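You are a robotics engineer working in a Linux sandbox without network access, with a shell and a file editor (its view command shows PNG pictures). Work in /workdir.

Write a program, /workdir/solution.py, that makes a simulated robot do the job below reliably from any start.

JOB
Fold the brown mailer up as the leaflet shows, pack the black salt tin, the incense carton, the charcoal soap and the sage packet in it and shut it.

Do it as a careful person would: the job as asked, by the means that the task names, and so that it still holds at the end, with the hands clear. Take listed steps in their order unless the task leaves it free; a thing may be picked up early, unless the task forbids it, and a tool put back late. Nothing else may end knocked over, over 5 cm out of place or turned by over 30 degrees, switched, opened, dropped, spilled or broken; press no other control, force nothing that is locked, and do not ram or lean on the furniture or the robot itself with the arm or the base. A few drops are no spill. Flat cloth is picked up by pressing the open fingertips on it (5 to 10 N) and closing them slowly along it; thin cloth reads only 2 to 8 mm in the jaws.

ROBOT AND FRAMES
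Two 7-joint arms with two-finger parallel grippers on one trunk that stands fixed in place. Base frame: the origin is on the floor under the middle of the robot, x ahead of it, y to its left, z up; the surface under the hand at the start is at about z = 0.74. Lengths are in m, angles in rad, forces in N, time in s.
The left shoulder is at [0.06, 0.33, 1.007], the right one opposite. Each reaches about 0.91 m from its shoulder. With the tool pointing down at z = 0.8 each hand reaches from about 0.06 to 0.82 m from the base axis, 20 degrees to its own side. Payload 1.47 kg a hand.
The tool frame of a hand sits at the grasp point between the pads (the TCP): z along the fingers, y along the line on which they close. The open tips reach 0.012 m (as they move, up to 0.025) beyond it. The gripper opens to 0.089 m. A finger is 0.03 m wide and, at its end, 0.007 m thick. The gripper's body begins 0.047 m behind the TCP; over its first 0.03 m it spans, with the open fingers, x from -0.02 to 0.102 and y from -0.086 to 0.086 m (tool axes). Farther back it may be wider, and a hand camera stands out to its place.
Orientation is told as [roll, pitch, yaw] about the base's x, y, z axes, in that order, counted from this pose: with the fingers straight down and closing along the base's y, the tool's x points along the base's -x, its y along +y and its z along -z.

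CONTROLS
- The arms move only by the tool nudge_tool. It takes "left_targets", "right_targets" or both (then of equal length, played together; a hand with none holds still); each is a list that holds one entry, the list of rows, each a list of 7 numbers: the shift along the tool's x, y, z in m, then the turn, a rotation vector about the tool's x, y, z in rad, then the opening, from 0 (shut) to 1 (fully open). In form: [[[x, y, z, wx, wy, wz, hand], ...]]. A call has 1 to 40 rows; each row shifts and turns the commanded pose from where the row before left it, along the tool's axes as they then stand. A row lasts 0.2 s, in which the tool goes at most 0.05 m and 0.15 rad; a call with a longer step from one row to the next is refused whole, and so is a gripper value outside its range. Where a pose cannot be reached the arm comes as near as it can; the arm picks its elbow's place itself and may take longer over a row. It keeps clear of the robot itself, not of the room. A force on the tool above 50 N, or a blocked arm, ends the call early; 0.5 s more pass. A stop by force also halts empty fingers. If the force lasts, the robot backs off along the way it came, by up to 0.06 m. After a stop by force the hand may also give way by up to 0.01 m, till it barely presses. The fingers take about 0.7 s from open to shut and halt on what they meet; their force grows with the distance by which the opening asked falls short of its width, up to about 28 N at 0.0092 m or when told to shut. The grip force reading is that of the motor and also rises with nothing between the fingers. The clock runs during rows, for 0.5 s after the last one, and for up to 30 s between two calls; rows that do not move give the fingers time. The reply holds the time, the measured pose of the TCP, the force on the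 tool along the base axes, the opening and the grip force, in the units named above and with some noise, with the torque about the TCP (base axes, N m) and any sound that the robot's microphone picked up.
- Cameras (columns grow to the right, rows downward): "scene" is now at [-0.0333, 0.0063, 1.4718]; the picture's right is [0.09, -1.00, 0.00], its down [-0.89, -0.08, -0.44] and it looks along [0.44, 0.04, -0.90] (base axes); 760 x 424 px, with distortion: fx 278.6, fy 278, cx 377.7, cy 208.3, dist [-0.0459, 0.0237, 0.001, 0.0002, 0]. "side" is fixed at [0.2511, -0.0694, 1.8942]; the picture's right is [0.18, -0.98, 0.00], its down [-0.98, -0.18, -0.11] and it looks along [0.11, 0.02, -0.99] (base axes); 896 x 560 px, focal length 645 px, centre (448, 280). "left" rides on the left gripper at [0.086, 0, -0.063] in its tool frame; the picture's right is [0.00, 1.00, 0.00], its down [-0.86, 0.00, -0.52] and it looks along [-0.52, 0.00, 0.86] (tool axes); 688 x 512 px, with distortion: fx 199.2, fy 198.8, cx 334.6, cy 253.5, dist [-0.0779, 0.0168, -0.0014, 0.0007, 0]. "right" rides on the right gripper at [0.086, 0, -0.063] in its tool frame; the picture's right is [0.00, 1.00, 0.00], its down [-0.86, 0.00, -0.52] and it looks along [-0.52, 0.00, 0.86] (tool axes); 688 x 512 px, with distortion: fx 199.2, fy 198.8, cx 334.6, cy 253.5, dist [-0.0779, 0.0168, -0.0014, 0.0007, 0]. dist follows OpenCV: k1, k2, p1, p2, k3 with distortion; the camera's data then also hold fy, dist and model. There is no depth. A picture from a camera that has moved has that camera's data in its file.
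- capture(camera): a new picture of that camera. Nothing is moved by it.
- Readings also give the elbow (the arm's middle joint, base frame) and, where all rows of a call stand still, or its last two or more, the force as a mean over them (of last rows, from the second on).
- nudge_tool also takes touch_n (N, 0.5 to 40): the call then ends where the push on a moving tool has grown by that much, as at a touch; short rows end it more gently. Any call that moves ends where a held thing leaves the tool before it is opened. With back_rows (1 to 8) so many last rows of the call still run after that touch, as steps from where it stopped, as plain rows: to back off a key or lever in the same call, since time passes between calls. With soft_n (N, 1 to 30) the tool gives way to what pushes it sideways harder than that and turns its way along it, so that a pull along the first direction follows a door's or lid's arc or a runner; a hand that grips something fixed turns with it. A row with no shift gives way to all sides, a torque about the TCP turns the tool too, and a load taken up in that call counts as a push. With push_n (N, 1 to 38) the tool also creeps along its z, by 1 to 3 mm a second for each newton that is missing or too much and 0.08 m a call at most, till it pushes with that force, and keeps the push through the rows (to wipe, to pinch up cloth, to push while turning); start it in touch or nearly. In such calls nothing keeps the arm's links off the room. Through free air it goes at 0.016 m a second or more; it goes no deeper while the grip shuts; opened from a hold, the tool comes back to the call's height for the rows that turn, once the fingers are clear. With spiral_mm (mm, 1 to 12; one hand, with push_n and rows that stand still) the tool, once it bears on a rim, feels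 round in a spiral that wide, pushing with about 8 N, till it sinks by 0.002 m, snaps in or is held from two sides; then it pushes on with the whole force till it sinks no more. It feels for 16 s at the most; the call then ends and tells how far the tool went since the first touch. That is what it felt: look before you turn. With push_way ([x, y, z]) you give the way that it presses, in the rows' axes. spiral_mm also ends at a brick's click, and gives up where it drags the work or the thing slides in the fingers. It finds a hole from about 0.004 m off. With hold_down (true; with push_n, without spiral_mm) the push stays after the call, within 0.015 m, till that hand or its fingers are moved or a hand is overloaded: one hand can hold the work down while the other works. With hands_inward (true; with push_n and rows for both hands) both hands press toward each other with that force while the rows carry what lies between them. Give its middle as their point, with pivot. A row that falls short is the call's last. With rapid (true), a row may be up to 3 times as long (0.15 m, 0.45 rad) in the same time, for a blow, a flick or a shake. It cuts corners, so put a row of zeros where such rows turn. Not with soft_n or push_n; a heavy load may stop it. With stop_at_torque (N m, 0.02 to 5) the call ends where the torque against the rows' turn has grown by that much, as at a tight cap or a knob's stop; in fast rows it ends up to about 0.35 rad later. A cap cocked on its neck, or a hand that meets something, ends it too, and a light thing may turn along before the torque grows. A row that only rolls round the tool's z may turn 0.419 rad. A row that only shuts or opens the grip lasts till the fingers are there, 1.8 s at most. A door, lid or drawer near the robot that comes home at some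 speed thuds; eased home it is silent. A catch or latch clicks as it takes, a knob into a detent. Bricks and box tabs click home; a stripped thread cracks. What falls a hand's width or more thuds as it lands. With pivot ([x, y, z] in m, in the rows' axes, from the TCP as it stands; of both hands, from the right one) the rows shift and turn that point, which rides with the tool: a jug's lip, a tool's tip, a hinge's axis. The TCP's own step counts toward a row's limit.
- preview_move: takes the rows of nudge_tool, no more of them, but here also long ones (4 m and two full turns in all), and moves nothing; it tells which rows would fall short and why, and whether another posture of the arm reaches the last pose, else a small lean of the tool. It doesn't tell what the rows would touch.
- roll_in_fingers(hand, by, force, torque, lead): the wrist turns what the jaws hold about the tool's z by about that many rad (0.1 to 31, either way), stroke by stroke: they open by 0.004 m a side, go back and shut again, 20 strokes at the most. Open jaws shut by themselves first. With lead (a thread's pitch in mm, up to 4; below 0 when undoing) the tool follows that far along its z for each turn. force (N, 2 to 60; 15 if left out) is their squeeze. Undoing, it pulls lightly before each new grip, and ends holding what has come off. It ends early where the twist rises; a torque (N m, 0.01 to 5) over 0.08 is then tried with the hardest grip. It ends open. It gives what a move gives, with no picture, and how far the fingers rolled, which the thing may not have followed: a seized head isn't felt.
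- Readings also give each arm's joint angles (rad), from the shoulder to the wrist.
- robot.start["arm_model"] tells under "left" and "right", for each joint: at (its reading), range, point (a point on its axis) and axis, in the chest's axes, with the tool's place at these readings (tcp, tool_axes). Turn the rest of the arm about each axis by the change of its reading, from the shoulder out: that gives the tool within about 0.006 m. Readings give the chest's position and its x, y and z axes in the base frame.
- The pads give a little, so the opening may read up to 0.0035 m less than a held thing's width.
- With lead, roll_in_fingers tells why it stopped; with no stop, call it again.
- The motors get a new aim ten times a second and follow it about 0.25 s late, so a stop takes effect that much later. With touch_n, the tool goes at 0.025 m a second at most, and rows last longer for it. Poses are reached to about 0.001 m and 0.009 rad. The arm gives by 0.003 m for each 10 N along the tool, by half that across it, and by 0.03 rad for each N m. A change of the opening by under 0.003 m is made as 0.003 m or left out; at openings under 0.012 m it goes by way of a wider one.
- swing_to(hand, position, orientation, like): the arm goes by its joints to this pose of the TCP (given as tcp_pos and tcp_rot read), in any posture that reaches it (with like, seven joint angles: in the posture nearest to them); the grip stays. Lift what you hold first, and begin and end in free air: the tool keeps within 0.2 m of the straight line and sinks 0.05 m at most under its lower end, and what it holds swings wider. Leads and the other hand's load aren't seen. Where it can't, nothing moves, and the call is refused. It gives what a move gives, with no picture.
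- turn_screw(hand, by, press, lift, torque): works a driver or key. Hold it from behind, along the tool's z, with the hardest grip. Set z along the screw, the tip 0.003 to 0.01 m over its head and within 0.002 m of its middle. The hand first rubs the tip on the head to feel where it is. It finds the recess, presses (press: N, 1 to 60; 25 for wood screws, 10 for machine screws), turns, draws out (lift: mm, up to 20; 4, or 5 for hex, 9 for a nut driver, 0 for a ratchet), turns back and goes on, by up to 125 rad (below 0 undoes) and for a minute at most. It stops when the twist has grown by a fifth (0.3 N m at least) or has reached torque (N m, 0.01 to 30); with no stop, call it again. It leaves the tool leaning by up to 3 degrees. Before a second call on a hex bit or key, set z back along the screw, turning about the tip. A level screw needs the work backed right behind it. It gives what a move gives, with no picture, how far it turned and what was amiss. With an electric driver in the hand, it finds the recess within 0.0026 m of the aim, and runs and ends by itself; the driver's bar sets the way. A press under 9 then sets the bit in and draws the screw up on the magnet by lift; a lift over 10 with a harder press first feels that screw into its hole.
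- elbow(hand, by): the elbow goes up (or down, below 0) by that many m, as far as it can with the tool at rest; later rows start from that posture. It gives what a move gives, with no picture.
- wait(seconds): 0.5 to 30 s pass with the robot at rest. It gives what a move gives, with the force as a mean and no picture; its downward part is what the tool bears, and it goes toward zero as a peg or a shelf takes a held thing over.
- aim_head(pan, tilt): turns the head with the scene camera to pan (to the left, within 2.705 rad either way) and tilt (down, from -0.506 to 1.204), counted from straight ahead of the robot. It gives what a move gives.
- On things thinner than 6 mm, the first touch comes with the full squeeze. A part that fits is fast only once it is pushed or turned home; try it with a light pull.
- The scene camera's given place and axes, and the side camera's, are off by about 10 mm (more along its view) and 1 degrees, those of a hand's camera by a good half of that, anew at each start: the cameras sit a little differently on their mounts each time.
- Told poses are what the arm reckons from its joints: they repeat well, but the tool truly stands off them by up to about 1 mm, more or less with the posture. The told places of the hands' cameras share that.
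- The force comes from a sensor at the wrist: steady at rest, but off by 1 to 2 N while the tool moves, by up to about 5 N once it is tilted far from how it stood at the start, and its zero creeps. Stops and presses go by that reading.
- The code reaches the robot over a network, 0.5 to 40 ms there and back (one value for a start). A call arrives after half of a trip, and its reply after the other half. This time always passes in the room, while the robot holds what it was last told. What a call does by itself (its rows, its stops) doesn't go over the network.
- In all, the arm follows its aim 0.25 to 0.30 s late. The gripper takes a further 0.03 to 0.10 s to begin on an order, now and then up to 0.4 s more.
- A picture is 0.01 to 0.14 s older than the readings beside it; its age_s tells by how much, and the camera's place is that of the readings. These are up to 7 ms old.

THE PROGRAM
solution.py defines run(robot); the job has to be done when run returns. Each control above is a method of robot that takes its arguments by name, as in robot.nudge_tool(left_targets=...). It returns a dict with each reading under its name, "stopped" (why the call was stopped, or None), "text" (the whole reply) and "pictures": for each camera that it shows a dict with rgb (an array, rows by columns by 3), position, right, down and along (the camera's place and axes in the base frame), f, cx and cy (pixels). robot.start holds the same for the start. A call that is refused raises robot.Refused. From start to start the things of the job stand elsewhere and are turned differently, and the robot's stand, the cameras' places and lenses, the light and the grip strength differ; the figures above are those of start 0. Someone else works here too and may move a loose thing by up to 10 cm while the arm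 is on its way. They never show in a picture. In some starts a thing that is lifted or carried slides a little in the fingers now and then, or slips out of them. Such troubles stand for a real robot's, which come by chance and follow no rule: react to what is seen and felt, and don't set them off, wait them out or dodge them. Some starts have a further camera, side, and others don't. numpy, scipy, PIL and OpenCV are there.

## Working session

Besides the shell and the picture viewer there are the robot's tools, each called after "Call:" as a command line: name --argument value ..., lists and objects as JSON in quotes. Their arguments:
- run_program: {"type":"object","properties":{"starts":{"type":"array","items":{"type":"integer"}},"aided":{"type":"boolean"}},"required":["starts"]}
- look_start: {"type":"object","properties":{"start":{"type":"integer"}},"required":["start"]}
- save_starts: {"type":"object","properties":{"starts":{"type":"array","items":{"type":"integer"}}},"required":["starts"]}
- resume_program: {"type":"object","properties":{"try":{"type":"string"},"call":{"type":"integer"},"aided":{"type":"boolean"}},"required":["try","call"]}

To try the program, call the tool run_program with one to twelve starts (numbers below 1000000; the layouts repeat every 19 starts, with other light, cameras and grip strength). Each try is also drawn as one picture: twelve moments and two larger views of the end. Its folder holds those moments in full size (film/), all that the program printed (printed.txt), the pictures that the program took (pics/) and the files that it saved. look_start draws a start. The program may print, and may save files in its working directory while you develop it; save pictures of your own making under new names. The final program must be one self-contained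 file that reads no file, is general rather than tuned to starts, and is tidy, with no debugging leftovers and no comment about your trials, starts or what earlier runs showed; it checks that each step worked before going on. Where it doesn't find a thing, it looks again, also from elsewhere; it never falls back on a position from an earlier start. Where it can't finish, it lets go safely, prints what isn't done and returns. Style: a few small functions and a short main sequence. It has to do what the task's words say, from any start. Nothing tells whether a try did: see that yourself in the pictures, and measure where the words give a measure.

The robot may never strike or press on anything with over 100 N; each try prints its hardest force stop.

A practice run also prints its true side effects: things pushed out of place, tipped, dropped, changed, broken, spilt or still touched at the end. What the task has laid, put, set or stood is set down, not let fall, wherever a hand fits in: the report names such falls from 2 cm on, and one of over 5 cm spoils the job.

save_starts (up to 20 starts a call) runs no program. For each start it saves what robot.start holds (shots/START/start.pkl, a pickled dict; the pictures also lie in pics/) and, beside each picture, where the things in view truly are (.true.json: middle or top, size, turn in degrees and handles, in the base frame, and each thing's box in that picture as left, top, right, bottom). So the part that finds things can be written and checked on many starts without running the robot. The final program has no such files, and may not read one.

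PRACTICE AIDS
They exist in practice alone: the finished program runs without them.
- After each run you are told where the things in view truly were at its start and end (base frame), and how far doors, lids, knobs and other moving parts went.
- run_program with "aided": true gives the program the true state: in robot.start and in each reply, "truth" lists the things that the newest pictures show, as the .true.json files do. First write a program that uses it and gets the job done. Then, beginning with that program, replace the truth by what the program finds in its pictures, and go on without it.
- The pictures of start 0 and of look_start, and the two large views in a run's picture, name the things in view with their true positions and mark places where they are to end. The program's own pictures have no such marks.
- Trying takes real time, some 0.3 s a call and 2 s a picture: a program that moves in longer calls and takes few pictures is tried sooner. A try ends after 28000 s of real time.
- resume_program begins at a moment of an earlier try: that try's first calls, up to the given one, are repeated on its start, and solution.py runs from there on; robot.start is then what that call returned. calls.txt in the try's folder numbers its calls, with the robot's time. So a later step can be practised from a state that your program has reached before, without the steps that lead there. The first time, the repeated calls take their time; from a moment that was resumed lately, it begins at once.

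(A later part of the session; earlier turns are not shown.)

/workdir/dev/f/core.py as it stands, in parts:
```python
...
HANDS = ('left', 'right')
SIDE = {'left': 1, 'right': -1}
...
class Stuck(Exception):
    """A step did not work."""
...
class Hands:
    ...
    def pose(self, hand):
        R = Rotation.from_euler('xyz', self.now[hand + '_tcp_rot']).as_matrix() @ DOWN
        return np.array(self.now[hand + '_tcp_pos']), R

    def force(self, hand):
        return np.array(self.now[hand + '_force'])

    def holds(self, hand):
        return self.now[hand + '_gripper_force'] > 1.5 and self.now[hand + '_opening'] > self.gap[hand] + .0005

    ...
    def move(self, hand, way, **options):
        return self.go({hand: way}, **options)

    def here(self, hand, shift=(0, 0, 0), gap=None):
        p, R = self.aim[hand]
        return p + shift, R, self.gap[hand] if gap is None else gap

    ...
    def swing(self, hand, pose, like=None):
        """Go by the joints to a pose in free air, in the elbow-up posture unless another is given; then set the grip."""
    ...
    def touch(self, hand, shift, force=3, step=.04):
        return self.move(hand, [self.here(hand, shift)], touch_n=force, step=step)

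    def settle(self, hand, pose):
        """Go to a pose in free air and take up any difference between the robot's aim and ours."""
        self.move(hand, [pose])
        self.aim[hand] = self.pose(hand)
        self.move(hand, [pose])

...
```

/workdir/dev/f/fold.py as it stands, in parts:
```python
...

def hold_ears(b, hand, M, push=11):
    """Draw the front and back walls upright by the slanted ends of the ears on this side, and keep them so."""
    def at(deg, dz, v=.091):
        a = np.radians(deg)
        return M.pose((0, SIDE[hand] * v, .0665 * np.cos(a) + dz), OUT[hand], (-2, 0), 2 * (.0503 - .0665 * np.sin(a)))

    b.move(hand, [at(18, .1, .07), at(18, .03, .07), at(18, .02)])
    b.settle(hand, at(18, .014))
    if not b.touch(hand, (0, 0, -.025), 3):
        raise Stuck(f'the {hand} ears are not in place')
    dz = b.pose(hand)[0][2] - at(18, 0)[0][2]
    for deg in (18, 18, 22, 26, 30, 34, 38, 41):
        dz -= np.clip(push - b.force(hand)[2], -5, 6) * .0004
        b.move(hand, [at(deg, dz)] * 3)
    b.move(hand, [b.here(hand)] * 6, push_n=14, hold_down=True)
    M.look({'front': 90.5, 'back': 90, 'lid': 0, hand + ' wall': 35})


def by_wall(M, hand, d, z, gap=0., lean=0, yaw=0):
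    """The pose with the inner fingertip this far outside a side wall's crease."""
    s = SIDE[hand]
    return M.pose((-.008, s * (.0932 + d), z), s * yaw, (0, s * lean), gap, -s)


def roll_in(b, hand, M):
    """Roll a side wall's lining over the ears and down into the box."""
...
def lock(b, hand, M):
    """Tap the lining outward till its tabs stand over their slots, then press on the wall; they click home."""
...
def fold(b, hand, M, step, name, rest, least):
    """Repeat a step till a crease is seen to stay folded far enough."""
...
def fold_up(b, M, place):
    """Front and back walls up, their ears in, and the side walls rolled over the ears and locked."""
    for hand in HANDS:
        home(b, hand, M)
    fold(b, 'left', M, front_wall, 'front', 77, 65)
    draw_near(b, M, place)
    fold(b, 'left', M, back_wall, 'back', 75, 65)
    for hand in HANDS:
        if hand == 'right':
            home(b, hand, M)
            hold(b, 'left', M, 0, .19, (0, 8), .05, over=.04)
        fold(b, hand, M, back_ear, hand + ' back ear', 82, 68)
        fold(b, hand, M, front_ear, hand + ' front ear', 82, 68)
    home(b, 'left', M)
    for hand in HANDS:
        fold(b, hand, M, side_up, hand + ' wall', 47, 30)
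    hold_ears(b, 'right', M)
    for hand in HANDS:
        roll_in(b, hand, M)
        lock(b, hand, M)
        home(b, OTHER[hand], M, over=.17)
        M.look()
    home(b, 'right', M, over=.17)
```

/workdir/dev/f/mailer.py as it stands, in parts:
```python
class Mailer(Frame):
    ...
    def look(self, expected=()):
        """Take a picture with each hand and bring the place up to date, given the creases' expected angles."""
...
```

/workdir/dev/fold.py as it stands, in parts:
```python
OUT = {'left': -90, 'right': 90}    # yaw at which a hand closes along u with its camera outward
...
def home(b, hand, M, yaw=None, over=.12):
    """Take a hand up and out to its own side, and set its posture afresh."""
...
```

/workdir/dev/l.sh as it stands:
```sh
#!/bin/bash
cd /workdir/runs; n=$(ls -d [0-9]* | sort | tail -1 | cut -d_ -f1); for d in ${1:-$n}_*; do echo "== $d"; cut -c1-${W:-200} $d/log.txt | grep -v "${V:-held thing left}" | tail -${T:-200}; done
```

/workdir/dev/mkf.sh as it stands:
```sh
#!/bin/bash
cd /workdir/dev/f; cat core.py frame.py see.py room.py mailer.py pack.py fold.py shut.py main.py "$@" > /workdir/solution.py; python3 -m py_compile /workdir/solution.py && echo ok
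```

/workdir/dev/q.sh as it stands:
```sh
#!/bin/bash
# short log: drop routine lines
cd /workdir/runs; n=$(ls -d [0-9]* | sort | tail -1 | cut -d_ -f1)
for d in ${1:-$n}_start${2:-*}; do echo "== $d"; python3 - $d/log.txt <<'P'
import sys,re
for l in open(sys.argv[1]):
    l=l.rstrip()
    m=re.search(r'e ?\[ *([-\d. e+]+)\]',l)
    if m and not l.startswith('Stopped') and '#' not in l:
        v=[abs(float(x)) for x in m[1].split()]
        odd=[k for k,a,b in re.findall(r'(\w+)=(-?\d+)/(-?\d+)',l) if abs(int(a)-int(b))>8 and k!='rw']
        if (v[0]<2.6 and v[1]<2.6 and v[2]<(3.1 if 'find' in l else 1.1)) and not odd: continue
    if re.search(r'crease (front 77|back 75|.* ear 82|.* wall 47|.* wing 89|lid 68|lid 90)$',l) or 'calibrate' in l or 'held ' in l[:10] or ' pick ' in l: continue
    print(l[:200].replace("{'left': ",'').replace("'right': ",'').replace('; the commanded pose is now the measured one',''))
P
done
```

```bash
cd /workdir && dev/l.sh 091 | cut -c1-250; dev/py dev/calls.py 088_start18 425 445 lr | cut -c1-200
```

```text
== 091_start18
 18:63/3 18:62/5 22:59/6 26:56/7 29:54/8 31:53/10 32:50/6
451 left [ -26.745 -261.666  200.649] o88.7 g0 F[-0.1  0.6 -0.1] [0.392 0.036 3.   ] back=85.9 front=88.4 lbe=81.2 lfe=82.4 ll=17.4 lr=8.0 lw=34.7 lid=2.4 tuck=10.4
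459 over [ -0.32  -95.89   64.701] o30.1 g0 F[-0.2  0.6 -0.2]  rbe=81.5 rfe=83.9 rl=17.5 rr=7.8 rw=41.8
463 down False [  0.352 -94.612  30.073] o20.1 g0 F[-0.2  0.1  0.3]  
467 shut [  0.277 -91.205  30.588] o3.1 g25 F[-0.4  0.8  2.1]  rbe=89.2 rfe=89.4
471 push [  0.515 -90.211  30.588] o3.1 g26 F[-6.1 -0.9 13.7]  rbe=89.9 rfe=90.0
475 left off [  0.999 -90.606  30.288] o3.1 g25 F[-4.8 -0.8 13.1]  lbe=80.4
481 left home [  1.131 -90.408  30.19 ] o3.1 g25 F[-4.3 -0.3 12.7]  
485 push [  1.231 -90.412  30.09 ] o3.1 g25 F[-4.4 -0.4 12.8]  
487  e[-0.1  4.  -0.7] back=86/90 front=89/90 ll=17/17 rbe=90/90 rfe=90/90 rl=18/17 rr=8/8 rw=42/40
502 rolled [  0.571 -92.185  29.093] o3.1 g25 F[-3.3  1.2 13.8] [0.394 0.038 3.   ] back=87.1 front=90.0 lbe=89.5 lfe=89.5 ll=99.0 lr=80.2 lw=89.6 rbe=89.1 rfe=89.3
  #503 lock: heard: click, click
515 locked [  1.032 -91.856  28.097] o3.1 g25 F[-1.   1.7 13.3]  back=87.7 front=90.6 ll=90.5 lr=88.8 lw=90.4
  SHORT 516  right [ 0.394 -0.056  0.785] [-0.2 -1.5 -9.7] [0.73, 0.187, -0.03, 2.431, -0.091, 0.476, -2.402]
521  e[ 0.2 -0.4 -0.9] lbe=90/90 lfe=90/90 ll=90/90 lr=89/90 lw=90/90 tuck=10/9
  #534 lock: heard: click, click
546 locked [ -7.646 -87.585  65.526] o0.0 g22 F[ 0.  -1.  20.2]  back=89.4 ll=89.4 lr=89.9 rbe=90.0 rfe=90.0 rl=89.7 rr=90.7 rw=90.4
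425 settle nu |l tip[-2.4 31.   2.6] g0 F[-0.9  0.8 36.6] |r tip[ -28.  -238.     3.1] g0 F[0.4 0.1 0. ]
426 settle nu |l tip[-2.3 31.   2.6] g0 F[-0.4  0.9 35.7] |r tip[ -27.4 -237.6    3.5] g0 F[0.5 0.1 0.1]
427 side_up nu |l tip[-2.3 31.   2.6] g0 F[-0.5  0.9 35.6] |r tip[-24.9 -73.2  97.5] g0 F[ 0.4 -0.7  1.2]
428 side_up nu |l tip[-2.3 31.   2.6] g0 F[-0.2  0.8 34.8] |r tip[ -27.5 -222.5  160.8] g0 F[0.4 0.2 0.2]
429 travel nu |l tip[-2.3 31.   2.6] g0 F[-0.3  1.  36. ] |r tip[ -32.3 -259.6  201.2] g89 F[-0.5  0.4  0.1]
430 swing sw |l tip[-2.3 31.   2.6] g0 F[-0.7  1.2 36.3] |r tip[ -33.1 -259.9  200.2] g89 F[0.1 0.3 0.4]
431 travel nu |l tip[ -8.1  35.3 126.9] g0 F[ 0.2 -0.5  0.2] |r tip[ -32.4 -260.   200.2] g89 F[-0.1  0.4  0.1]
432 travel nu |l tip[ -8.4  35.8 145.5] g0 F[ 0.4 -0.3  0.2] |r tip[ -32.5 -260.1  200.3] g89 F[-0.2  0.4  0.3]
433 travel nu |l tip[ -8.7  35.6 200. ] g89 F[ 0.5 -0.4  0.3] |r tip[ -32.5 -260.   200.3] g89 F[-0.4  0.4  0.3]
434 swing sw |l tip[-25.9 259.6 199.3] g89 F[0.9 0.1 0. ] |r tip[ -32.5 -260.   200.3] g89 F[-0.3  0.4  0.3]
  look 436 [0.392 0.036 2.   ] {'left lining': 18, 'right lining': 18, 'left rim': 8, 'right rim': 8, 'left wall': 46, 'right wall': 47, 'left front ear': 82, 'right front ear': 81}
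438 hold_ears nu |l tip[-29.4 258.1 199.3] g89 F[ 0.2 -0.1 -0.1] |r tip[ -0.3 -90.7  83.4] g60 F[-0.3  0.6  0.2]
439 settle nu |l tip[-29.6 258.3 199.3] g89 F[ 0.2 -0.   0. ] |r tip[ -0.3 -90.6  78.1] g60 F[-0.1  0.2  0.6]
440 settle nu |l tip[-29.5 258.3 199.3] g89 F[ 0.1 -0.  -0.1] |r tip[ -1.2 -90.6  76. ] g60 F[0.1 0.3 0.2]
441 touch nu |l tip[-29.6 258.2 199.3] g89 F[ 0.3 -0.1  0.1] |r tip[ -1.2 -90.6  64.5] g60 F[-0.3 -0.3  0.8]
442 hold_ears nu |l tip[-29.6 258.2 199.3] g89 F[ 0.4 -0.1  0.2] |r tip[ -0.1 -90.1  63.1] g60 F[ 0.5 -0.1  3.2]
443 hold_ears nu |l tip[-29.6 258.3 199.3] g89 F[ 0.5 -0.   0.2] |r tip[  0.4 -90.7  61.8] g60 F[0.4 0.3 3.9]
444 hold_ears nu |l tip[-29.6 258.3 199.3] g89 F[ 0.4 -0.2  0.2] |r tip[  0.9 -89.8  59.1] g51 F[-0.7  0.   6.5]
445 hold_ears nu |l tip[-29.6 258.2 199.3] g89 F[ 0.5 -0.   0.1] |r tip[  1.1 -89.8  55.9] g43 F[-1.2 -0.1  8.1]
```

```bash
cd /workdir && dev/l.sh 089 | cut -c1-220 | head -30; dev/l.sh 090 | cut -c1-220 | head -30; for r in 084_start1 084_start6 084_start8 088_start3 088_start11 088_start16 088_start18; do echo $r; dev/py dev/calls.py $r 0 2000 r | grep -A2 -E 'hold_ears' | tail -12 | sed -e 's/hold_ears nu |r tip//' | cut -c1-100 | awk '{printf "%s ;", $0} END{print ""}' | sed -e 's/  */ /g' | cut -c1-700; done
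```

```text
== 089_start18
440 start [0.392 0.036 2.   ] front=75.0 lfe=81.7 ll=17.8 lr=8.2 lw=46.4 rfe=81.4 rl=17.6 rr=7.8 rw=46.9
447 18 dz-1.3 F[0.4 0.3 3.2]  back=71.2 front=77.8 lid=3.6 rbe=80.2
450 18 dz-3.7 F[ 0.8 -0.2  3.8]  front=80.2
453 22 dz-6.1 F[-0.3  0.2  6.4]  back=76.7 front=85.8 rbe=81.1 rfe=82.7
456 26 dz-8.0 F[-1.   0.1  7.3]  back=83.1 front=87.9 rw=40.8 tuck=10.5
459 30 dz-9.4 F[-0.4 -1.   9.6]  back=86.5 lid=-1.0
462 34 dz-10.0 F[-0.6  0.7  9.1]  back=87.6 front=89.3 lid=0.5 rbe=82.8 rfe=83.9 rw=35.5
465 38 dz-10.8 F[-0.5  0.3 10.3]  back=88.8 rfe=83.2 rw=32.2
468 41 dz-11.0 F[-0.8 -1.  12.5]  back=89.7 front=89.9 lid=0.7 rw=26.0
472 held [ 0.003 -0.089  0.045] F[-1.3 -0.1 14.2]  lid=-0.1 rw=23.2
== 090_start18
 18:64/3 18:62/4 22:60/7 26:56/8 29:54/8 32:53/10 34:52/12 35:48/7
453 held [  2.913 -90.095  46.239] o24.5 F[-1.7  0.4 12.8] [0.392 0.036 2.   ] back=89.6 front=89.3 lid=-2.9 rbe=83.0 rfe=82.4 rl=17.2 rr=7.5 rw=28.6 tuck=10.4
457 later [  2.913 -90.095  46.239] F[-1.7  0.4 12.8]  back=88.5 ll=17.7 lid=-1.4 rbe=83.7 rfe=83.1 rw=32.4
463 off  back=77.0 front=79.2 lid=1.4 rbe=80.3 rfe=80.9 rw=35.7
465 ears e[-0.1  0.6  0.5] back=77/75 front=79/77 rbe=80/82 rfe=81/82 rl=17/17 rr=8/8 rw=36/47 tuck=10/9
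 18:62/3 18:62/6 22:59/8 26:57/10 29:55/10 31:54/11 32:54/11 32:54/11
482 held [  2.729 -89.752  53.873] o29.5 F[-1.1 -0.5 13.3] [0.392 0.036 2.   ] back=88.2 front=88.0 lid=-5.6 rbe=82.9 rfe=81.8 rl=17.1 rr=7.5 rw=34.5 tuck=10.3
486 later [  2.729 -89.752  53.873] F[-1.1 -0.5 13.3]  
492 off  back=76.6 front=79.2 lid=-0.8 rbe=80.3 rfe=80.9 rw=35.7
494 ears e[-0.   0.2  0.5] 
 18:63/3 18:62/5 22:59/8 26:57/9 30:54/11 33:52/11 36:51/11 37:51/12
511 held [  1.607 -89.744  50.538] o22.0 F[-1.4 -0.4 13.6] [0.392 0.036 2.   ] back=89.0 front=88.8 lid=-3.7 rbe=82.6 rfe=82.3 rl=17.1 rr=7.5 rw=31.3 tuck=10.3
515 later [  1.607 -89.744  50.538] F[-1.4 -0.4 13.6]  lid=-4.4 rfe=82.9
521 off  back=76.6 front=79.2 lid=-1.0 rbe=80.3 rfe=81.4 rw=35.7
523 ears e[-0.3  0.6  0.4] 
 16:63/3 16:62/4 20:60/8 24:58/10 28:53/6 31:49/7 34:45/7 35:43/10
540 held [  3.588 -87.717  41.131] o26.0 F[-1.1 -0.8 18. ] [0.392 0.036 2.   ] back=88.9 front=89.0 ll=17.7 lid=-4.4 rbe=84.2 rfe=82.5 rl=17.0 rr=7.4 rw=31.1 rg=-0.7
544 later [  3.588 -87.717  41.131] F[-1.1 -0.8 18. ]  
550 off  back=76.6 front=79.2 lid=-1.0 rbe=80.3 rfe=80.5 rw=35.7 tuck=10.2
552 ears e[-0.2  0.2  0.5] 
 18:63/4 18:61/6 22:59/8 26:55/8 29:53/8 32:51/10 34:49/11 35:49/10
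569 held [  5.633 -88.198  48.424] o24.8 F[-1.4  0.5 13.3] [0.392 0.036 2.   ] back=88.2 front=89.3 lid=-6.1 rbe=85.2 rfe=83.0 rl=17.0 rr=7.4 rw=30.9 rg=-0.7 tuck=10.2
573 later [  5.633 -88.198  48.424] F[-1.4  0.5 13.3] [0.4   0.033 6.   ] back=76.5 front=77.3 ll=17.6 lid=-0.8 rbe=78.3 rfe=68.5 rw=36.0
579 off  
581 ears e[-0.2  0.7 -0.5] rfe=68/82
 18:63/3 18:61/4 22:58/6 26:55/6 29:52/8 32:50/9 34:48/7 35:44/5
598 held [ -2.866 -91.251  19.512] o23.6 F[-0.5  0.5  0.7] [0.403 0.032 8.   ] back=76.6 front=78.6 ll=17.6 lid=-1.0 rbe=76.6 rfe=64.4 rl=16.9 rr=7.3 rw=28.5 rg=-0.7
602 later [ -2.866 -91.251  19.512] F[-0.5  0.5  0.7]  back=75.2 rw=19.4
608 off [0.402 0.03  8.   ] back=72.5 front=75.8 rw=28.3 tuck=10.1
084_start1
-- ;414 [ -0.8 -92.4 62.7] g60 F[0.6 0.7 2.8] ;415 [ -0. -91.9 61.1] g60 F[-0.2 -0.3 5.2] ;416 [ -0.7 -91.5 57.6] g51 F[-0.1 0.8 5.5] ;417 [ -0. -91. 54.5] g42 F[-0.5 -0.4 6.8] ;418 [ 0.4 -90.6 52.2] g34 F[-0.7 0.3 8.6] ;419 [ 0.6 -90.4 49.3] g24 F[-0.5 1.3 10.5] ;420 [ 0.3 -90.4 46. ] g19 F[-0.5 1.8 9.4] ;421 [ 0.6 -90.3 43.5] g14 F[-0.5 1.2 10.9] ;422 [ 1. -90.1 43.4] g14 F[-1.8 -0.2 15.2] ; look 424 [0.391 0.037 0. ] {'right front ear': 86, 'right back ear': 84, 'right wall': 31, 'righ ;426 swing sw |r tip[ 1.1 -89.8 43.3] g14 F[-0.8 0.5 13. ] ;
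084_start6
-- ;449 [ -0.7 -89.9 63.4] g60 F[ 0. -0.3 2.7] ;450 [ -0.9 -89.8 61.6] g60 F[-0.2 -0.6 4.4] ;451 [ -0.9 -89.3 58.3] g51 F[-1. -0.5 5.8] ;452 [ -0.1 -89.2 55.2] g42 F[-1.1 -0.3 8.5] ;453 [ -0. -88.9 52.5] g34 F[-0.9 -0.3 7.3] ;454 [ 0.6 -89.3 49.4] g25 F[-1.6 -0.9 10.4] ;455 [ 1. -88.9 47.3] g19 F[-1.6 -1. 11.8] ;456 [ 1.4 -88.5 45.5] g14 F[ 0.3 0.3 10.8] ;457 [ 1.1 -88.4 43.9] g14 F[-0.8 -0.5 13.6] ; look 459 [ 0.386 0.034 -2. ] {'right front ear': 84, 'right back ear': 83, 'right wall': 22, 'r ;461 swing sw |r tip[ 1. -88.2 43.6] g14 F[-0.7 -0.1 13.1] ;
084_start8
-- ;421 [ -0.4 -90.2 61.8] g60 F[0.5 0.3 2.2] ;422 [ 0.1 -90. 61.1] g60 F[-0.1 -0.3 4.8] ;423 [ -0.4 -89.8 57.4] g50 F[-0.6 0.1 5.3] ;424 [ 1.4 -89.2 54.6] g41 F[-0.2 -0.4 7.6] ;425 [ 1.9 -89. 52.5] g34 F[-0.5 -0.5 10.4] ;426 [ 1. -88.7 49.5] g25 F[-1.4 -0.1 10.4] ;427 [ 1.3 -88.7 47.2] g19 F[-1.6 -0.2 11.8] ;428 [ 1.3 -88.5 44.3] g14 F[-1.7 0.3 10.2] ;429 [ 1.7 -88.4 43.6] g15 F[-1.3 0.1 13.9] ; look 431 [0.361 0.021 1. ] {'right back ear': 84, 'right front ear': 84, 'right wall': 29, 'righ ;433 swing sw |r tip[ 1.7 -88.3 43.5] g15 F[-1.1 0.4 13.8] ;
088_start3
-- ;385 [ -1.7 -89.9 63.8] g60 F[0.2 0.6 2.7] ;386 [ -2.3 -89.3 61.3] g60 F[0.7 0.5 2.9] ;387 [ -2.3 -89.2 58.4] g50 F[-0.5 0. 6. ] ;388 [ -1.3 -88.9 54.7] g41 F[-0.8 0.6 5.5] ;389 [ -0.6 -88.8 51.4] g33 F[-0.7 -0.5 7.9] ;390 [ -1.1 -88.3 47.7] g26 F[-0.4 1. 8.2] ;391 [ -0.9 -88.3 44.2] g18 F[-0.4 0.7 9. ] ;392 [ -0.8 -88.3 43.5] g13 F[-1.7 -0.3 13.8] ;393 [ -0.7 -88.3 43.5] g13 F[-1.9 -0.5 14.3] ; look 395 [0.389 0.033 1. ] {'right front ear': 85, 'right back ear': 83, 'right wall': 31, 'righ ;397 swing sw |r tip[ -0.6 -88.1 43.4] g13 F[-1.3 0.2 13.7] ;
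088_start11
-- ;423 [ -2.1 -92.1 61.6] g60 F[0.3 0.4 3.2] ;424 [ -2.3 -92.1 60.4] g60 F[-0.3 -0.1 5.4] ;425 [ -1.6 -91.6 57.8] g51 F[-1. -0.5 6.6] ;426 [ -1.8 -90.9 54.3] g42 F[-1.4 -0.8 8.3] ;427 [ -1. -91.1 52.4] g35 F[-1. -0.6 9.5] ;428 [ -0.8 -90.9 50.2] g26 F[-2.1 -0.1 11.1] ;429 [ -0.4 -90.6 48.1] g20 F[-0.7 -1. 11.7] ;430 [ -0. -90.6 46.6] g14 F[-0.3 0.1 11.6] ;431 [ 0.6 -90.7 46. ] g14 F[-0.4 -0.6 14. ] ; look 433 [ 0.392 0.036 -1. ] {'right front ear': 83, 'right back ear': 82, 'right wall': 24, 'r ;435 swing sw |r tip[ 0.1 -91.3 45.4] g14 F[-1.1 0.1 12.9] ;
088_start16
-- ;457 [ 1.9 -91.9 63.1] g60 F[ 0.3 -0.2 2.8] ;458 [ 2.1 -91.9 61.9] g60 F[ 0.1 -1. 4.6] ;459 [ 2.1 -91.5 58.1] g51 F[-0.6 0.4 5.8] ;460 [ 2.7 -91.5 55.8] g42 F[-1. -0.8 8.1] ;461 [ 3.3 -90.4 53.9] g34 F[-0.7 -0.7 9.3] ;462 [ 3.2 -90.1 50.8] g26 F[-1.5 -0.6 11.2] ;463 [ 2.1 -90.7 45.2] g18 F[-2.1 0. 8.7] ;464 [ 4.7 -91.3 44.7] g14 F[ 1.5 -0.4 9.5] ;465 [ 5.2 -90.9 44.3] g14 F[ 1.1 -1.6 13.4] ; look 467 [0.409 0.076 0. ] {'right back ear': 82, 'right front ear': 83, 'right wall': 36, 'righ ;469 swing sw |r tip[ 5.2 -90.8 44.3] g14 F[ 1.1 -1.3 13.3] ;
088_start18
-- ;442 [ -0.1 -90.1 63.1] g60 F[ 0.5 -0.1 3.2] ;443 [ 0.4 -90.7 61.8] g60 F[0.4 0.3 3.9] ;444 [ 0.9 -89.8 59.1] g51 F[-0.7 0. 6.5] ;445 [ 1.1 -89.8 55.9] g43 F[-1.2 -0.1 8.1] ;446 [ 1.9 -89.5 53.5] g33 F[-0. -0.5 8.5] ;447 [ 1.1 -89.4 50. ] g26 F[-0.3 0.8 9. ] ;448 [ 1.4 -89.5 45.9] g20 F[-1.5 0.3 9.3] ;449 [ 0.1 -91. 40.5] g12 F[-2. 0.9 6.4] ;450 [ 0.4 -91.2 19. ] g14 F[0. 0.6 0. ] ; look 452 [0.391 0.037 1. ] {'right wall': 16, 'right back ear': 66, 'right front ear': 68, 'righ ;454 swing sw |r tip[ 3.7 -91.9 5.3] g14 F[0.8 0.4 2.9] ;
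```

```bash
cd /workdir && python3 - <<'E'
p='dev/f/fold.py'; s=open(p).read()
i=s.index('def hold_ears'); j=s.index('def by_wall')
s=s[:i]+'''def draw_upright(b, hand, M, push=10.5):
    """Draw the front and back walls upright by pressing on the slanted ends of the ears on this side."""
    def at(deg, dz, v=.091):
        a = np.radians(deg)
        return M.pose((0, SIDE[hand] * v, .0665 * np.cos(a) + dz), OUT[hand], (-2, 0), 2 * (.0503 - .0665 * np.sin(a)))

    b.move(hand, [at(18, .1, .07), at(18, .03, .07), at(18, .02)])
    b.settle(hand, at(18, .014))
    if not b.touch(hand, (0, 0, -.025), 3):
        raise Stuck(f'the {hand} ears are not in place')
    dz = b.pose(hand)[0][2] - at(18, 0)[0][2]
    for deg in (18, 18, 22, 26, 29, 31, 32):
        dz -= np.clip(push - b.force(hand)[2], -5, 6) * .0004
        b.move(hand, [at(deg, dz)] * 3)
    M.look({'front': 88, 'back': 87, 'lid': 0, hand + ' wall': 35})


def pinch_ears(b, hand, M):
    """Pinch the ends of both ears on this side, which keeps the walls as they stand, and hold the box down by them."""
    def at(v, z, gap):
        return M.pose((0, SIDE[hand] * v, z), 0, (-4, 0), gap)

    b.swing(hand, at(.1, .19, .03))
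    b.move(hand, [at(.085, .13, .03), at(.085, .08, .03)])
    b.settle(hand, at(.095, .065, .03))
    if b.move(hand, [at(.095, .04, .026), at(.094, .03, .02)], step=.005, touch_n=8):
        raise Stuck(f'the {hand} ears are not in place')
    b.move(hand, [at(.091, .03, 0)] * 6)
    if not b.holds(hand):
        raise Stuck(f'the {hand} ears are not between the fingers')
    b.move(hand, [b.here(hand)] * 8, push_n=14, hold_down=True)


'''+s[j:]
i=s.index("    hold_ears(b, 'right', M)")
s=s[:i]+'''    draw_upright(b, 'left', M)
    pinch_ears(b, 'right', M)
    home(b, 'left', M, over=.17)
    roll_in(b, 'left', M)
    lock(b, 'left', M)
    b.move('right', [b.here('right', gap=.02)] * 3)
    home(b, 'right', M, over=.17)
    M.look()
    roll_in(b, 'right', M)
    lock(b, 'right', M)
    for hand in HANDS:
        home(b, hand, M, over=.17)
    M.look()
'''
open(p,'w').write(s)
E
dev/mkf.sh hook.py; cat dev/dry.sh | head -20
```

```text
ok
#!/bin/bash
cd /workdir; dev/py dev/fake.py 0 1 2 3 4 5 6 7 8 9 > tmp/a.txt 2>&1 & dev/py dev/fake.py 10 11 12 13 14 15 16 17 18 > tmp/b.txt 2>&1; wait; cat tmp/a.txt tmp/b.txt
```

Call:
run_program --starts '[5,7,9,12]' --aided true

```text
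start 5: the program ran to its end; ended at 1136 s after 663 calls; force stops 0; side effects: none; picture: runs/095_start5/film.png
truly, at the start (base frame, m): brown mailer middle [0.346, 0.075, 0.741], turned -97.0 degrees; black salt tin middle [0.404, 0.368, 0.749], turned -109.0 degrees; brown mailer inside top [0.35, 0.075, 0.743], turned -97.0 degrees; incense carton middle [0.592, 0.34, 0.749], turned -32.0 degrees; charcoal soap middle [0.36, -0.281, 0.749], turned -129.0 degrees; sage packet middle [0.402, -0.181, 0.749], turned 35.0 degrees; brown mailer right back ear middle [0.419, -0.049, 0.741], turned to 0.0 degrees (shut 90.0, open 0.0); brown mailer right lid wing middle [0.507, -0.049, 0.741], turned to 0.0 degrees (shut 90.0, open 0.0); brown mailer right inner wall middle [0.324, -0.118, 0.741], turned to 0.0 degrees (shut 90.0, open 0.0); brown mailer right wall top middle [0.328, -0.084, 0.741], turned to 0.0 degrees (shut 90.0, open 0.0); brown mailer right outer wall middle [0.332, -0.049, 0.741], turned to -0.0 degrees (shut 90.0, open 0.0); leaflet middle [0.645, -0.318, 0.873], turned -90.0 degrees; brown mailer back wall middle [0.433, 0.065, 0.741], turned to -0.0 degrees (shut 90.0, open 0.0); brown mailer left inner wall middle [0.368, 0.268, 0.741], turned to 0.0 degrees (shut 90.0, open 0.0); brown mailer lid middle [0.519, 0.055, 0.741], turned to -0.0 degrees (shut 90.0, open 0.0); brown mailer left wall top middle [0.364, 0.234, 0.741], turned to 0.0 degrees (shut 90.0, open 0.0)
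truly, at the end (base frame, m): brown mailer middle [0.384, 0.069, 0.741], turned -92.0 degrees; brown mailer inside top [0.388, 0.068, 0.743], turned -92.0 degrees; brown mailer right wall top middle [0.382, -0.022, 0.804], turned to 93.0 degrees (shut 90.0, open 0.0); brown mailer left wall top middle [0.387, 0.159, 0.804], turned to 93.9 degrees (shut 90.0, open 0.0); brown mailer right outer wall middle [0.382, -0.025, 0.773], turned to 89.6 degrees (shut 90.0, open 0.0); brown mailer left outer wall middle [0.387, 0.162, 0.773], turned to 89.6 degrees (shut 90.0, open 0.0); brown mailer right lid wing middle [0.383, -0.014, 0.779], turned to 89.0 degrees (shut 90.0, open 0.0); brown mailer right inner wall middle [0.382, -0.018, 0.773], turned to 86.3 degrees (shut 90.0, open 0.0); brown mailer left inner wall middle [0.387, 0.155, 0.773], turned to 85.4 degrees (shut 90.0, open 0.0); brown mailer lid middle [0.385, 0.068, 0.802], turned to 91.5 degrees (shut 90.0, open 0.0); brown mailer front wall middle [0.328, 0.07, 0.773], turned to 89.6 degrees (shut 90.0, open 0.0); brown mailer tuck flap middle [0.331, 0.07, 0.772], turned to 88.1 degrees (shut 90.0, open 0.0); brown mailer back wall middle [0.44, 0.067, 0.773], turned to 90.8 degrees (shut 90.0, open 0.0); leaflet middle [0.645, -0.318, 0.873], turned -90.0 degrees
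truly, parts that move: brown mailer right back ear turns from 90 (shut) to 0 (open) degrees: 0 at the start, -1.5 to 132.3 on the way, 89.5 at the end; brown mailer right lid wing turns from 90 (shut) to 0 (open) degrees: 0 at the start, -1.4 to 89.1 on the way, 89 at the end; brown mailer right inner wall turns from 90 (shut) to 0 (open) degrees: 0 at the start, 0 to 109.4 on the way, 86.3 at the end; brown mailer right wall top turns from 90 (shut) to 0 (open) degrees: 0 at the start, -0.3 to 99.3 on the way, 93 at the end; brown mailer right outer wall turns from 90 (shut) to 0 (open) degrees: -0 at the start, -0 to 91 on the way, 89.6 at the end; brown mailer back wall turns from 90 (shut) to 0 (open) degrees: -0 at the start, -0 to 91.2 on the way, 90.8 at the end; brown mailer left inner wall turns from 90 (shut) to 0 (open) degrees: 0 at the start, 0 to 98.2 on the way, 85.4 at the end; brown mailer lid turns from 90 (shut) to 0 (open) degrees: -0 at the start, -3.8 to 91.5 on the way, 91.5 at the end

start 7: the program ran to its end; ended at 779 s after 483 calls; force stops 1, the hardest at 78 N; side effects: none; picture: runs/095_start7/film.png
truly, at the start (base frame, m): brown mailer middle [0.43, 0.035, 0.741], turned -96.0 degrees; black salt tin middle [0.472, 0.337, 0.749], turned -120.0 degrees; brown mailer inside top [0.434, 0.035, 0.743], turned -96.0 degrees; incense carton middle [0.346, 0.28, 0.749], turned -77.0 degrees; charcoal soap middle [0.36, -0.277, 0.749], turned -122.0 degrees; sage packet middle [0.5, -0.309, 0.749], turned 112.0 degrees; brown mailer right inner wall middle [0.408, -0.158, 0.741], turned to 0.0 degrees (shut 90.0, open 0.0); brown mailer right wall top middle [0.412, -0.124, 0.741], turned to 0.0 degrees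 (shut 90.0, open 0.0); brown mailer right back ear middle [0.503, -0.089, 0.741], turned to 0.0 degrees (shut 90.0, open 0.0); brown mailer right outer wall middle [0.416, -0.089, 0.741], turned to -0.0 degrees (shut 90.0, open 0.0); brown mailer right lid wing middle [0.592, -0.089, 0.741], turned to 0.0 degrees (shut 90.0, open 0.0); brown mailer left inner wall middle [0.452, 0.228, 0.741], turned to 0.0 degrees (shut 90.0, open 0.0); brown mailer left wall top middle [0.448, 0.194, 0.741], turned to 0.0 degrees (shut 90.0, open 0.0); brown mailer left outer wall middle [0.444, 0.16, 0.741], turned to -0.0 degrees (shut 90.0, open 0.0); brown mailer left front ear middle [0.357, 0.159, 0.741], turned to -0.0 degrees (shut 90.0, open 0.0); brown mailer right front ear middle [0.331, -0.069, 0.741], turned to -0.0 degrees (shut 90.0, open 0.0)
truly, at the end (base frame, m): brown mailer middle [0.408, 0.055, 0.741], turned -91.0 degrees; black salt tin middle [0.489, 0.459, 0.75], turned -103.0 degrees; brown mailer inside top [0.412, 0.055, 0.743], turned -91.0 degrees; incense carton middle [0.371, 0.46, 0.749], turned -44.0 degrees; charcoal soap middle [0.389, -0.34, 0.749], turned -134.0 degrees; sage packet middle [0.51, -0.34, 0.749], turned 107.0 degrees; brown mailer right lid wing middle [0.491, -0.052, 0.856], turned to -1.1 degrees (shut 90.0, open 0.0); brown mailer right inner wall middle [0.404, -0.106, 0.814], turned to 17.7 degrees (shut 90.0, open 0.0); brown mailer left inner wall middle [0.41, 0.17, 0.813], turned to 35.0 degrees (shut 90.0, open 0.0); brown mailer right wall top middle [0.405, -0.09, 0.784], turned to 6.4 degrees (shut 90.0, open 0.0); brown mailer right front ear middle [0.367, -0.038, 0.776], turned to 81.5 degrees (shut 90.0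, open 0.0); brown mailer right back ear middle [0.446, -0.04, 0.777], turned to 80.7 degrees (shut 90.0, open 0.0); brown mailer left lid wing middle [0.496, 0.158, 0.856], turned to -1.5 degrees (shut 90.0, open 0.0); brown mailer right outer wall middle [0.405, -0.063, 0.761], turned to 39.1 degrees (shut 90.0, open 0.0); brown mailer lid middle [0.493, 0.053, 0.856], turned to 2.2 degrees (shut 90.0, open 0.0); brown mailer tuck flap middle [0.507, 0.053, 0.937], turned to 7.6 degrees (shut 90.0, open 0.0)
truly, parts that move: brown mailer right inner wall turns from 90 (shut) to 0 (open) degrees: 0 at the start, 0 to 39.7 on the way, 17.7 at the end; brown mailer right wall top turns from 90 (shut) to 0 (open) degrees: 0 at the start, -0.3 to 17.5 on the way, 6.4 at the end; brown mailer right back ear turns from 90 (shut) to 0 (open) degrees: 0 at the start, -1.6 to 133.6 on the way, 80.7 at the end; brown mailer right outer wall turns from 90 (shut) to 0 (open) degrees: -0 at the start, -0 to 91.3 on the way, 39.1 at the end; brown mailer right lid wing turns from 90 (shut) to 0 (open) degrees: 0 at the start, -1.1 to 0.2 on the way, -1.1 at the end; brown mailer left inner wall turns from 90 (shut) to 0 (open) degrees: 0 at the start, 0 to 110.7 on the way, 35 at the end; brown mailer left wall top turns from 90 (shut) to 0 (open) degrees: 0 at the start, -0.2 to 98 on the way, 78.6 at the end; brown mailer left outer wall turns from 90 (shut) to 0 (open) degrees: -0 at the start, -0 to 91.2 on the way, 36.8 at the end

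start 9: the program ran to its end; ended at 668 s after 417 calls; force stops 1, the hardest at 76 N; side effects: none; picture: runs/095_start9/film.png
truly, at the start (base frame, m): brown mailer middle [0.398, 0.009, 0.741], turned -92.0 degrees; black salt tin middle [0.326, 0.359, 0.749], turned -58.0 degrees; brown mailer inside top [0.402, 0.009, 0.743], turned -92.0 degrees; incense carton middle [0.258, 0.19, 0.749], turned 6.0 degrees; charcoal soap middle [0.264, -0.26, 0.749], turned 136.0 degrees; sage packet middle [0.381, -0.389, 0.749], turned 146.0 degrees; leaflet middle [0.625, -0.392, 0.873], turned -91.0 degrees; brown mailer left outer wall middle [0.402, 0.134, 0.741], turned to -0.0 degrees (shut 90.0, open 0.0); brown mailer left back ear middle [0.489, 0.121, 0.741], turned to 0.0 degrees (shut 90.0, open 0.0); brown mailer left wall top middle [0.404, 0.169, 0.741], turned to 0.0 degrees (shut 90.0, open 0.0); brown mailer left inner wall middle [0.405, 0.203, 0.741], turned to 0.0 degrees (shut 90.0, open 0.0); brown mailer right lid wing middle [0.569, -0.103, 0.741], turned to 0.0 degrees (shut 90.0, open 0.0); brown mailer right back ear middle [0.48, -0.109, 0.741], turned to 0.0 degrees (shut 90.0, open 0.0); brown mailer left front ear middle [0.315, 0.127, 0.741], turned to -0.0 degrees (shut 90.0, open 0.0); brown mailer back wall middle [0.486, 0.006, 0.741], turned to -0.0 degrees (shut 90.0, open 0.0); brown mailer left lid wing middle [0.576, 0.108, 0.741], turned to 0.0 degrees (shut 90.0, open 0.0)
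truly, at the end (base frame, m): brown mailer middle [0.395, 0.032, 0.741], turned -92.0 degrees; black salt tin middle [0.526, 0.438, 0.75], turned -48.0 degrees; brown mailer inside top [0.399, 0.032, 0.743], turned -92.0 degrees; incense carton middle [0.407, 0.443, 0.749], turned 59.0 degrees; charcoal soap middle [0.264, -0.26, 0.749], turned 136.0 degrees; sage packet middle [0.381, -0.389, 0.749], turned 146.0 degrees; brown mailer right lid wing middle [0.481, -0.076, 0.855], turned to -0.6 degrees (shut 90.0, open 0.0); brown mailer right inner wall middle [0.39, -0.128, 0.815], turned to 7.9 degrees (shut 90.0, open 0.0); brown mailer left inner wall middle [0.399, 0.15, 0.813], turned to 31.8 degrees (shut 90.0, open 0.0); brown mailer right wall top middle [0.39, -0.112, 0.785], turned to 16.0 degrees (shut 90.0, open 0.0); brown mailer right front ear middle [0.354, -0.059, 0.776], turned to 83.7 degrees (shut 90.0, open 0.0); brown mailer right back ear middle [0.433, -0.063, 0.777], turned to 81.4 degrees (shut 90.0, open 0.0); brown mailer left lid wing middle [0.489, 0.134, 0.855], turned to -1.4 degrees (shut 90.0, open 0.0); brown mailer right outer wall middle [0.391, -0.086, 0.762], turned to 39.6 degrees (shut 90.0, open 0.0); brown mailer lid middle [0.485, 0.029, 0.855], turned to -1.1 degrees (shut 90.0, open 0.0); brown mailer left wall top middle [0.4, 0.171, 0.787], turned to 58.3 degrees (shut 90.0, open 0.0)
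truly, parts that move: brown mailer left outer wall turns from 90 (shut) to 0 (open) degrees: -0 at the start, -0 to 91.3 on the way, 35.3 at the end; brown mailer left back ear turns from 90 (shut) to 0 (open) degrees: 0 at the start, -1.2 to 134.5 on the way, 87.1 at the end; brown mailer left wall top turns from 90 (shut) to 0 (open) degrees: 0 at the start, -0.2 to 98 on the way, 58.3 at the end; brown mailer left inner wall turns from 90 (shut) to 0 (open) degrees: 0 at the start, 0 to 110.7 on the way, 31.8 at the end; brown mailer right lid wing turns from 90 (shut) to 0 (open) degrees: 0 at the start, -0.7 to 0.2 on the way, -0.6 at the end; brown mailer right back ear turns from 90 (shut) to 0 (open) degrees: 0 at the start, -1.6 to 135.4 on the way, 81.4 at the end; brown mailer left front ear turns from 90 (shut) to 0 (open) degrees: -0 at the start, -11.2 to 129.7 on the way, 87.8 at the end; brown mailer back wall turns from 90 (shut) to 0 (open) degrees: -0 at the start, -0 to 91.6 on the way, 78.7 at the end

start 12: the program ran to its end; ended at 729 s after 455 calls; force stops 1, the hardest at 67 N; side effects: none; picture: runs/095_start12/film.png
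truly, at the start (base frame, m): brown mailer middle [0.409, -0.048, 0.741], turned -106.0 degrees; black salt tin middle [0.554, 0.243, 0.749], turned 165.0 degrees; brown mailer inside top [0.413, -0.049, 0.743], turned -106.0 degrees; incense carton middle [0.671, 0.239, 0.749], turned -171.0 degrees; charcoal soap middle [0.59, -0.432, 0.749], turned 151.0 degrees; sage packet middle [0.396, -0.325, 0.749], turned 74.0 degrees; brown mailer left wall top middle [0.453, 0.106, 0.741], turned to 0.0 degrees (shut 90.0, open 0.0); brown mailer left inner wall middle [0.463, 0.139, 0.741], turned to 0.0 degrees (shut 90.0, open 0.0); brown mailer right lid wing middle [0.548, -0.197, 0.741], turned to 0.0 degrees (shut 90.0, open 0.0); brown mailer left outer wall middle [0.444, 0.072, 0.741], turned to -0.0 degrees (shut 90.0, open 0.0); brown mailer right back ear middle [0.46, -0.182, 0.741], turned to 0.0 degrees (shut 90.0, open 0.0); brown mailer left front ear middle [0.358, 0.087, 0.741], turned to -0.0 degrees (shut 90.0, open 0.0); brown mailer left back ear middle [0.524, 0.039, 0.741], turned to 0.0 degrees (shut 90.0, open 0.0); brown mailer right inner wall middle [0.355, -0.234, 0.741], turned to 0.0 degrees (shut 90.0, open 0.0); brown mailer right wall top middle [0.365, -0.201, 0.741], turned to 0.0 degrees (shut 90.0, open 0.0); brown mailer right outer wall middle [0.374, -0.168, 0.741], turned to -0.0 degrees (shut 90.0, open 0.0)
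truly, at the end (base frame, m): brown mailer middle [0.405, 0.037, 0.741], turned -91.0 degrees; black salt tin middle [0.604, 0.328, 0.75], turned 174.0 degrees; brown mailer inside top [0.409, 0.037, 0.743], turned -91.0 degrees; incense carton middle [0.671, 0.239, 0.749], turned -171.0 degrees; charcoal soap middle [0.59, -0.432, 0.749], turned 151.0 degrees; sage packet middle [0.395, -0.36, 0.749], turned 68.0 degrees; brown mailer right lid wing middle [0.488, -0.07, 0.856], turned to -0.7 degrees (shut 90.0, open 0.0); brown mailer right inner wall middle [0.401, -0.118, 0.818], turned to 16.3 degrees (shut 90.0, open 0.0); brown mailer right wall top middle [0.402, -0.105, 0.787], turned to 9.1 degrees (shut 90.0, open 0.0); brown mailer left lid wing middle [0.493, 0.141, 0.856], turned to -1.4 degrees (shut 90.0, open 0.0); brown mailer left inner wall middle [0.407, 0.152, 0.806], turned to 49.6 degrees (shut 90.0, open 0.0); brown mailer right front ear middle [0.364, -0.055, 0.776], turned to 82.1 degrees (shut 90.0, open 0.0); brown mailer right back ear middle [0.443, -0.058, 0.777], turned to 80.0 degrees (shut 90.0, open 0.0); brown mailer right outer wall middle [0.402, -0.079, 0.763], turned to 42.5 degrees (shut 90.0, open 0.0); brown mailer lid middle [0.49, 0.036, 0.856], turned to 2.0 degrees (shut 90.0, open 0.0); brown mailer tuck flap middle [0.505, 0.035, 0.937], turned to 9.0 degrees (shut 90.0, open 0.0)
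truly, parts that move: brown mailer left wall top turns from 90 (shut) to 0 (open) degrees: 0 at the start, -0.2 to 98.5 on the way, 72.9 at the end; brown mailer left inner wall turns from 90 (shut) to 0 (open) degrees: 0 at the start, 0 to 110.7 on the way, 49.6 at the end; brown mailer right lid wing turns from 90 (shut) to 0 (open) degrees: 0 at the start, -0.7 to 0.2 on the way, -0.7 at the end; brown mailer left outer wall turns from 90 (shut) to 0 (open) degrees: -0 at the start, -0 to 91.9 on the way, 34.6 at the end; brown mailer right back ear turns from 90 (shut) to 0 (open) degrees: 0 at the start, -1.7 to 131 on the way, 80 at the end; brown mailer left front ear turns from 90 (shut) to 0 (open) degrees: -0 at the start, -9.7 to 130.2 on the way, 87.6 at the end; brown mailer left back ear turns from 90 (shut) to 0 (open) degrees: 0 at the start, -1.2 to 133.6 on the way, 85.4 at the end; brown mailer right inner wall turns from 90 (shut) to 0 (open) degrees: 0 at the start, 0 to 36.1 on the way, 16.3 at the end
```

```bash
cd /workdir; dev/q.sh
```

```text
== 095_start12
work (array([0.435, 0.04 , 0.   ]), array([0.395, 0.04 , 0.   ])) desk [ 0.585 -0.075  0.   ] stand [ 0.755 -0.453  4.   ]
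77 slide (0, 0.195), (0, -0.195)} [  0.408  -0.048 -16.095] [0.435 0.04  0.   ]
94 slide (0, 0.195), (0, -0.195)} [ 0.44   0.033 -3.933] [0.435 0.04  0.   ]
179 slide (0, 0.195), (0, -0.195)} [ 0.44   0.04  -1.099] [0.395 0.04  0.   ]
228 back_wall/hold e[ 1.   2.6 -0.5] tuck=10/9
  #451 lock: stopped in row 3 (left hand): the force on the tool passed its limit at 67 N (the readings are from after the stop); the commanded pose is now the mea
Stopped: an arm met something (stopped in row 3 (left hand): the force on the tool passed its limit at 67 N (the readings are from after the stop)). Not don
== 095_start5
18 find charcoal soap e [ 0.9  3.  -1. ]
work (array([0.4 , 0.07, 0.  ]), array([0.4 , 0.07, 0.  ])) desk [0.49  0.035 0.   ] stand [ 0.64  -0.318  0.   ]
98 slide (0, 0.195), (0, -0.195)} [ 0.346  0.076 -6.535] [0.4  0.07 0.  ]
  #420 lock: heard: click, click
  SHORT 430  right [ 0.386 -0.024  0.784] [  0.8  -2.1 -10.3] [0.808, 0.227, -0.042, 2.377, -0.084, 0.49, -2.265]
435  e[-0.9  4.   0.2] front=91/88 lbe=90/90 lfe=90/90 ll=87/90 lr=94/90 lw=90/90 lid=0/0
  #454 lock/hold_down/touch: heard: click, click
630 shut/tuck_in e[-1.2  2.  -1.1]
644 shut e[-2.7  0.5  0.7] back=91/89 lid=67/68
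647 shut e[-2.9  0.6  0.8]
648 crease tuck 103
659 shut e[-2.6  0.7  0.6]
660 crease tuck 90
== 095_start7
work (array([0.44, 0.06, 0.  ]), array([0.4 , 0.06, 0.  ])) desk [0.59 0.02 0.  ] stand [ 0.765 -0.328  0.   ]
120 slide (0, 0.195), (0, -0.195)} [ 0.431  0.035 -6.401] [0.44 0.06 0.  ]
205 slide (0, 0.195), (0, -0.195)} [ 0.442  0.058 -1.955] [0.4  0.06 0.  ]
  #479 lock: stopped in row 3 (left hand): the force on the tool passed its limit at 78 N (the readings are from after the stop); the commanded pose is now the mea
  SHORT 482 let_go right [ 0.405 -0.037  0.786] [ 4.9 -0.3 -7.5] [0.726, 0.23, -0.01, 2.365, -0.112, 0.487, -2.314]
  SHORT 483 let_go/touch right [ 0.405 -0.037  0.886] [ 4.1 -0.9 -7.2] [0.71, 0.007, 0.014, 2.297, -0.079, 0.778, -2.349]
Stopped: an arm met something (stopped in row 3 (left hand): the force on the tool passed its limit at 78 N (the readings are from after the stop)). Not don
== 095_start9
work (array([0.395, 0.04 , 0.   ]), array([0.395, 0.04 , 0.   ])) desk [ 0.485 -0.03   0.   ] stand [ 0.62  -0.388  0.   ]
77 slide (0, 0.195), (0, -0.195)} [ 0.397  0.009 -2.06 ] [0.395 0.04  0.   ]
359  e[-0.6 -1.3  0. ] rl=8/17 rr=16/8 rw=47/47
  #413 lock: stopped in row 3 (left hand): the force on the tool passed its limit at 76 N (the readings are from after the stop); the commanded pose is now the mea
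Stopped: an arm met something (stopped in row 3 (left hand): the force on the tool passed its limit at 76 N (the readings are from after the stop)). Not don
```

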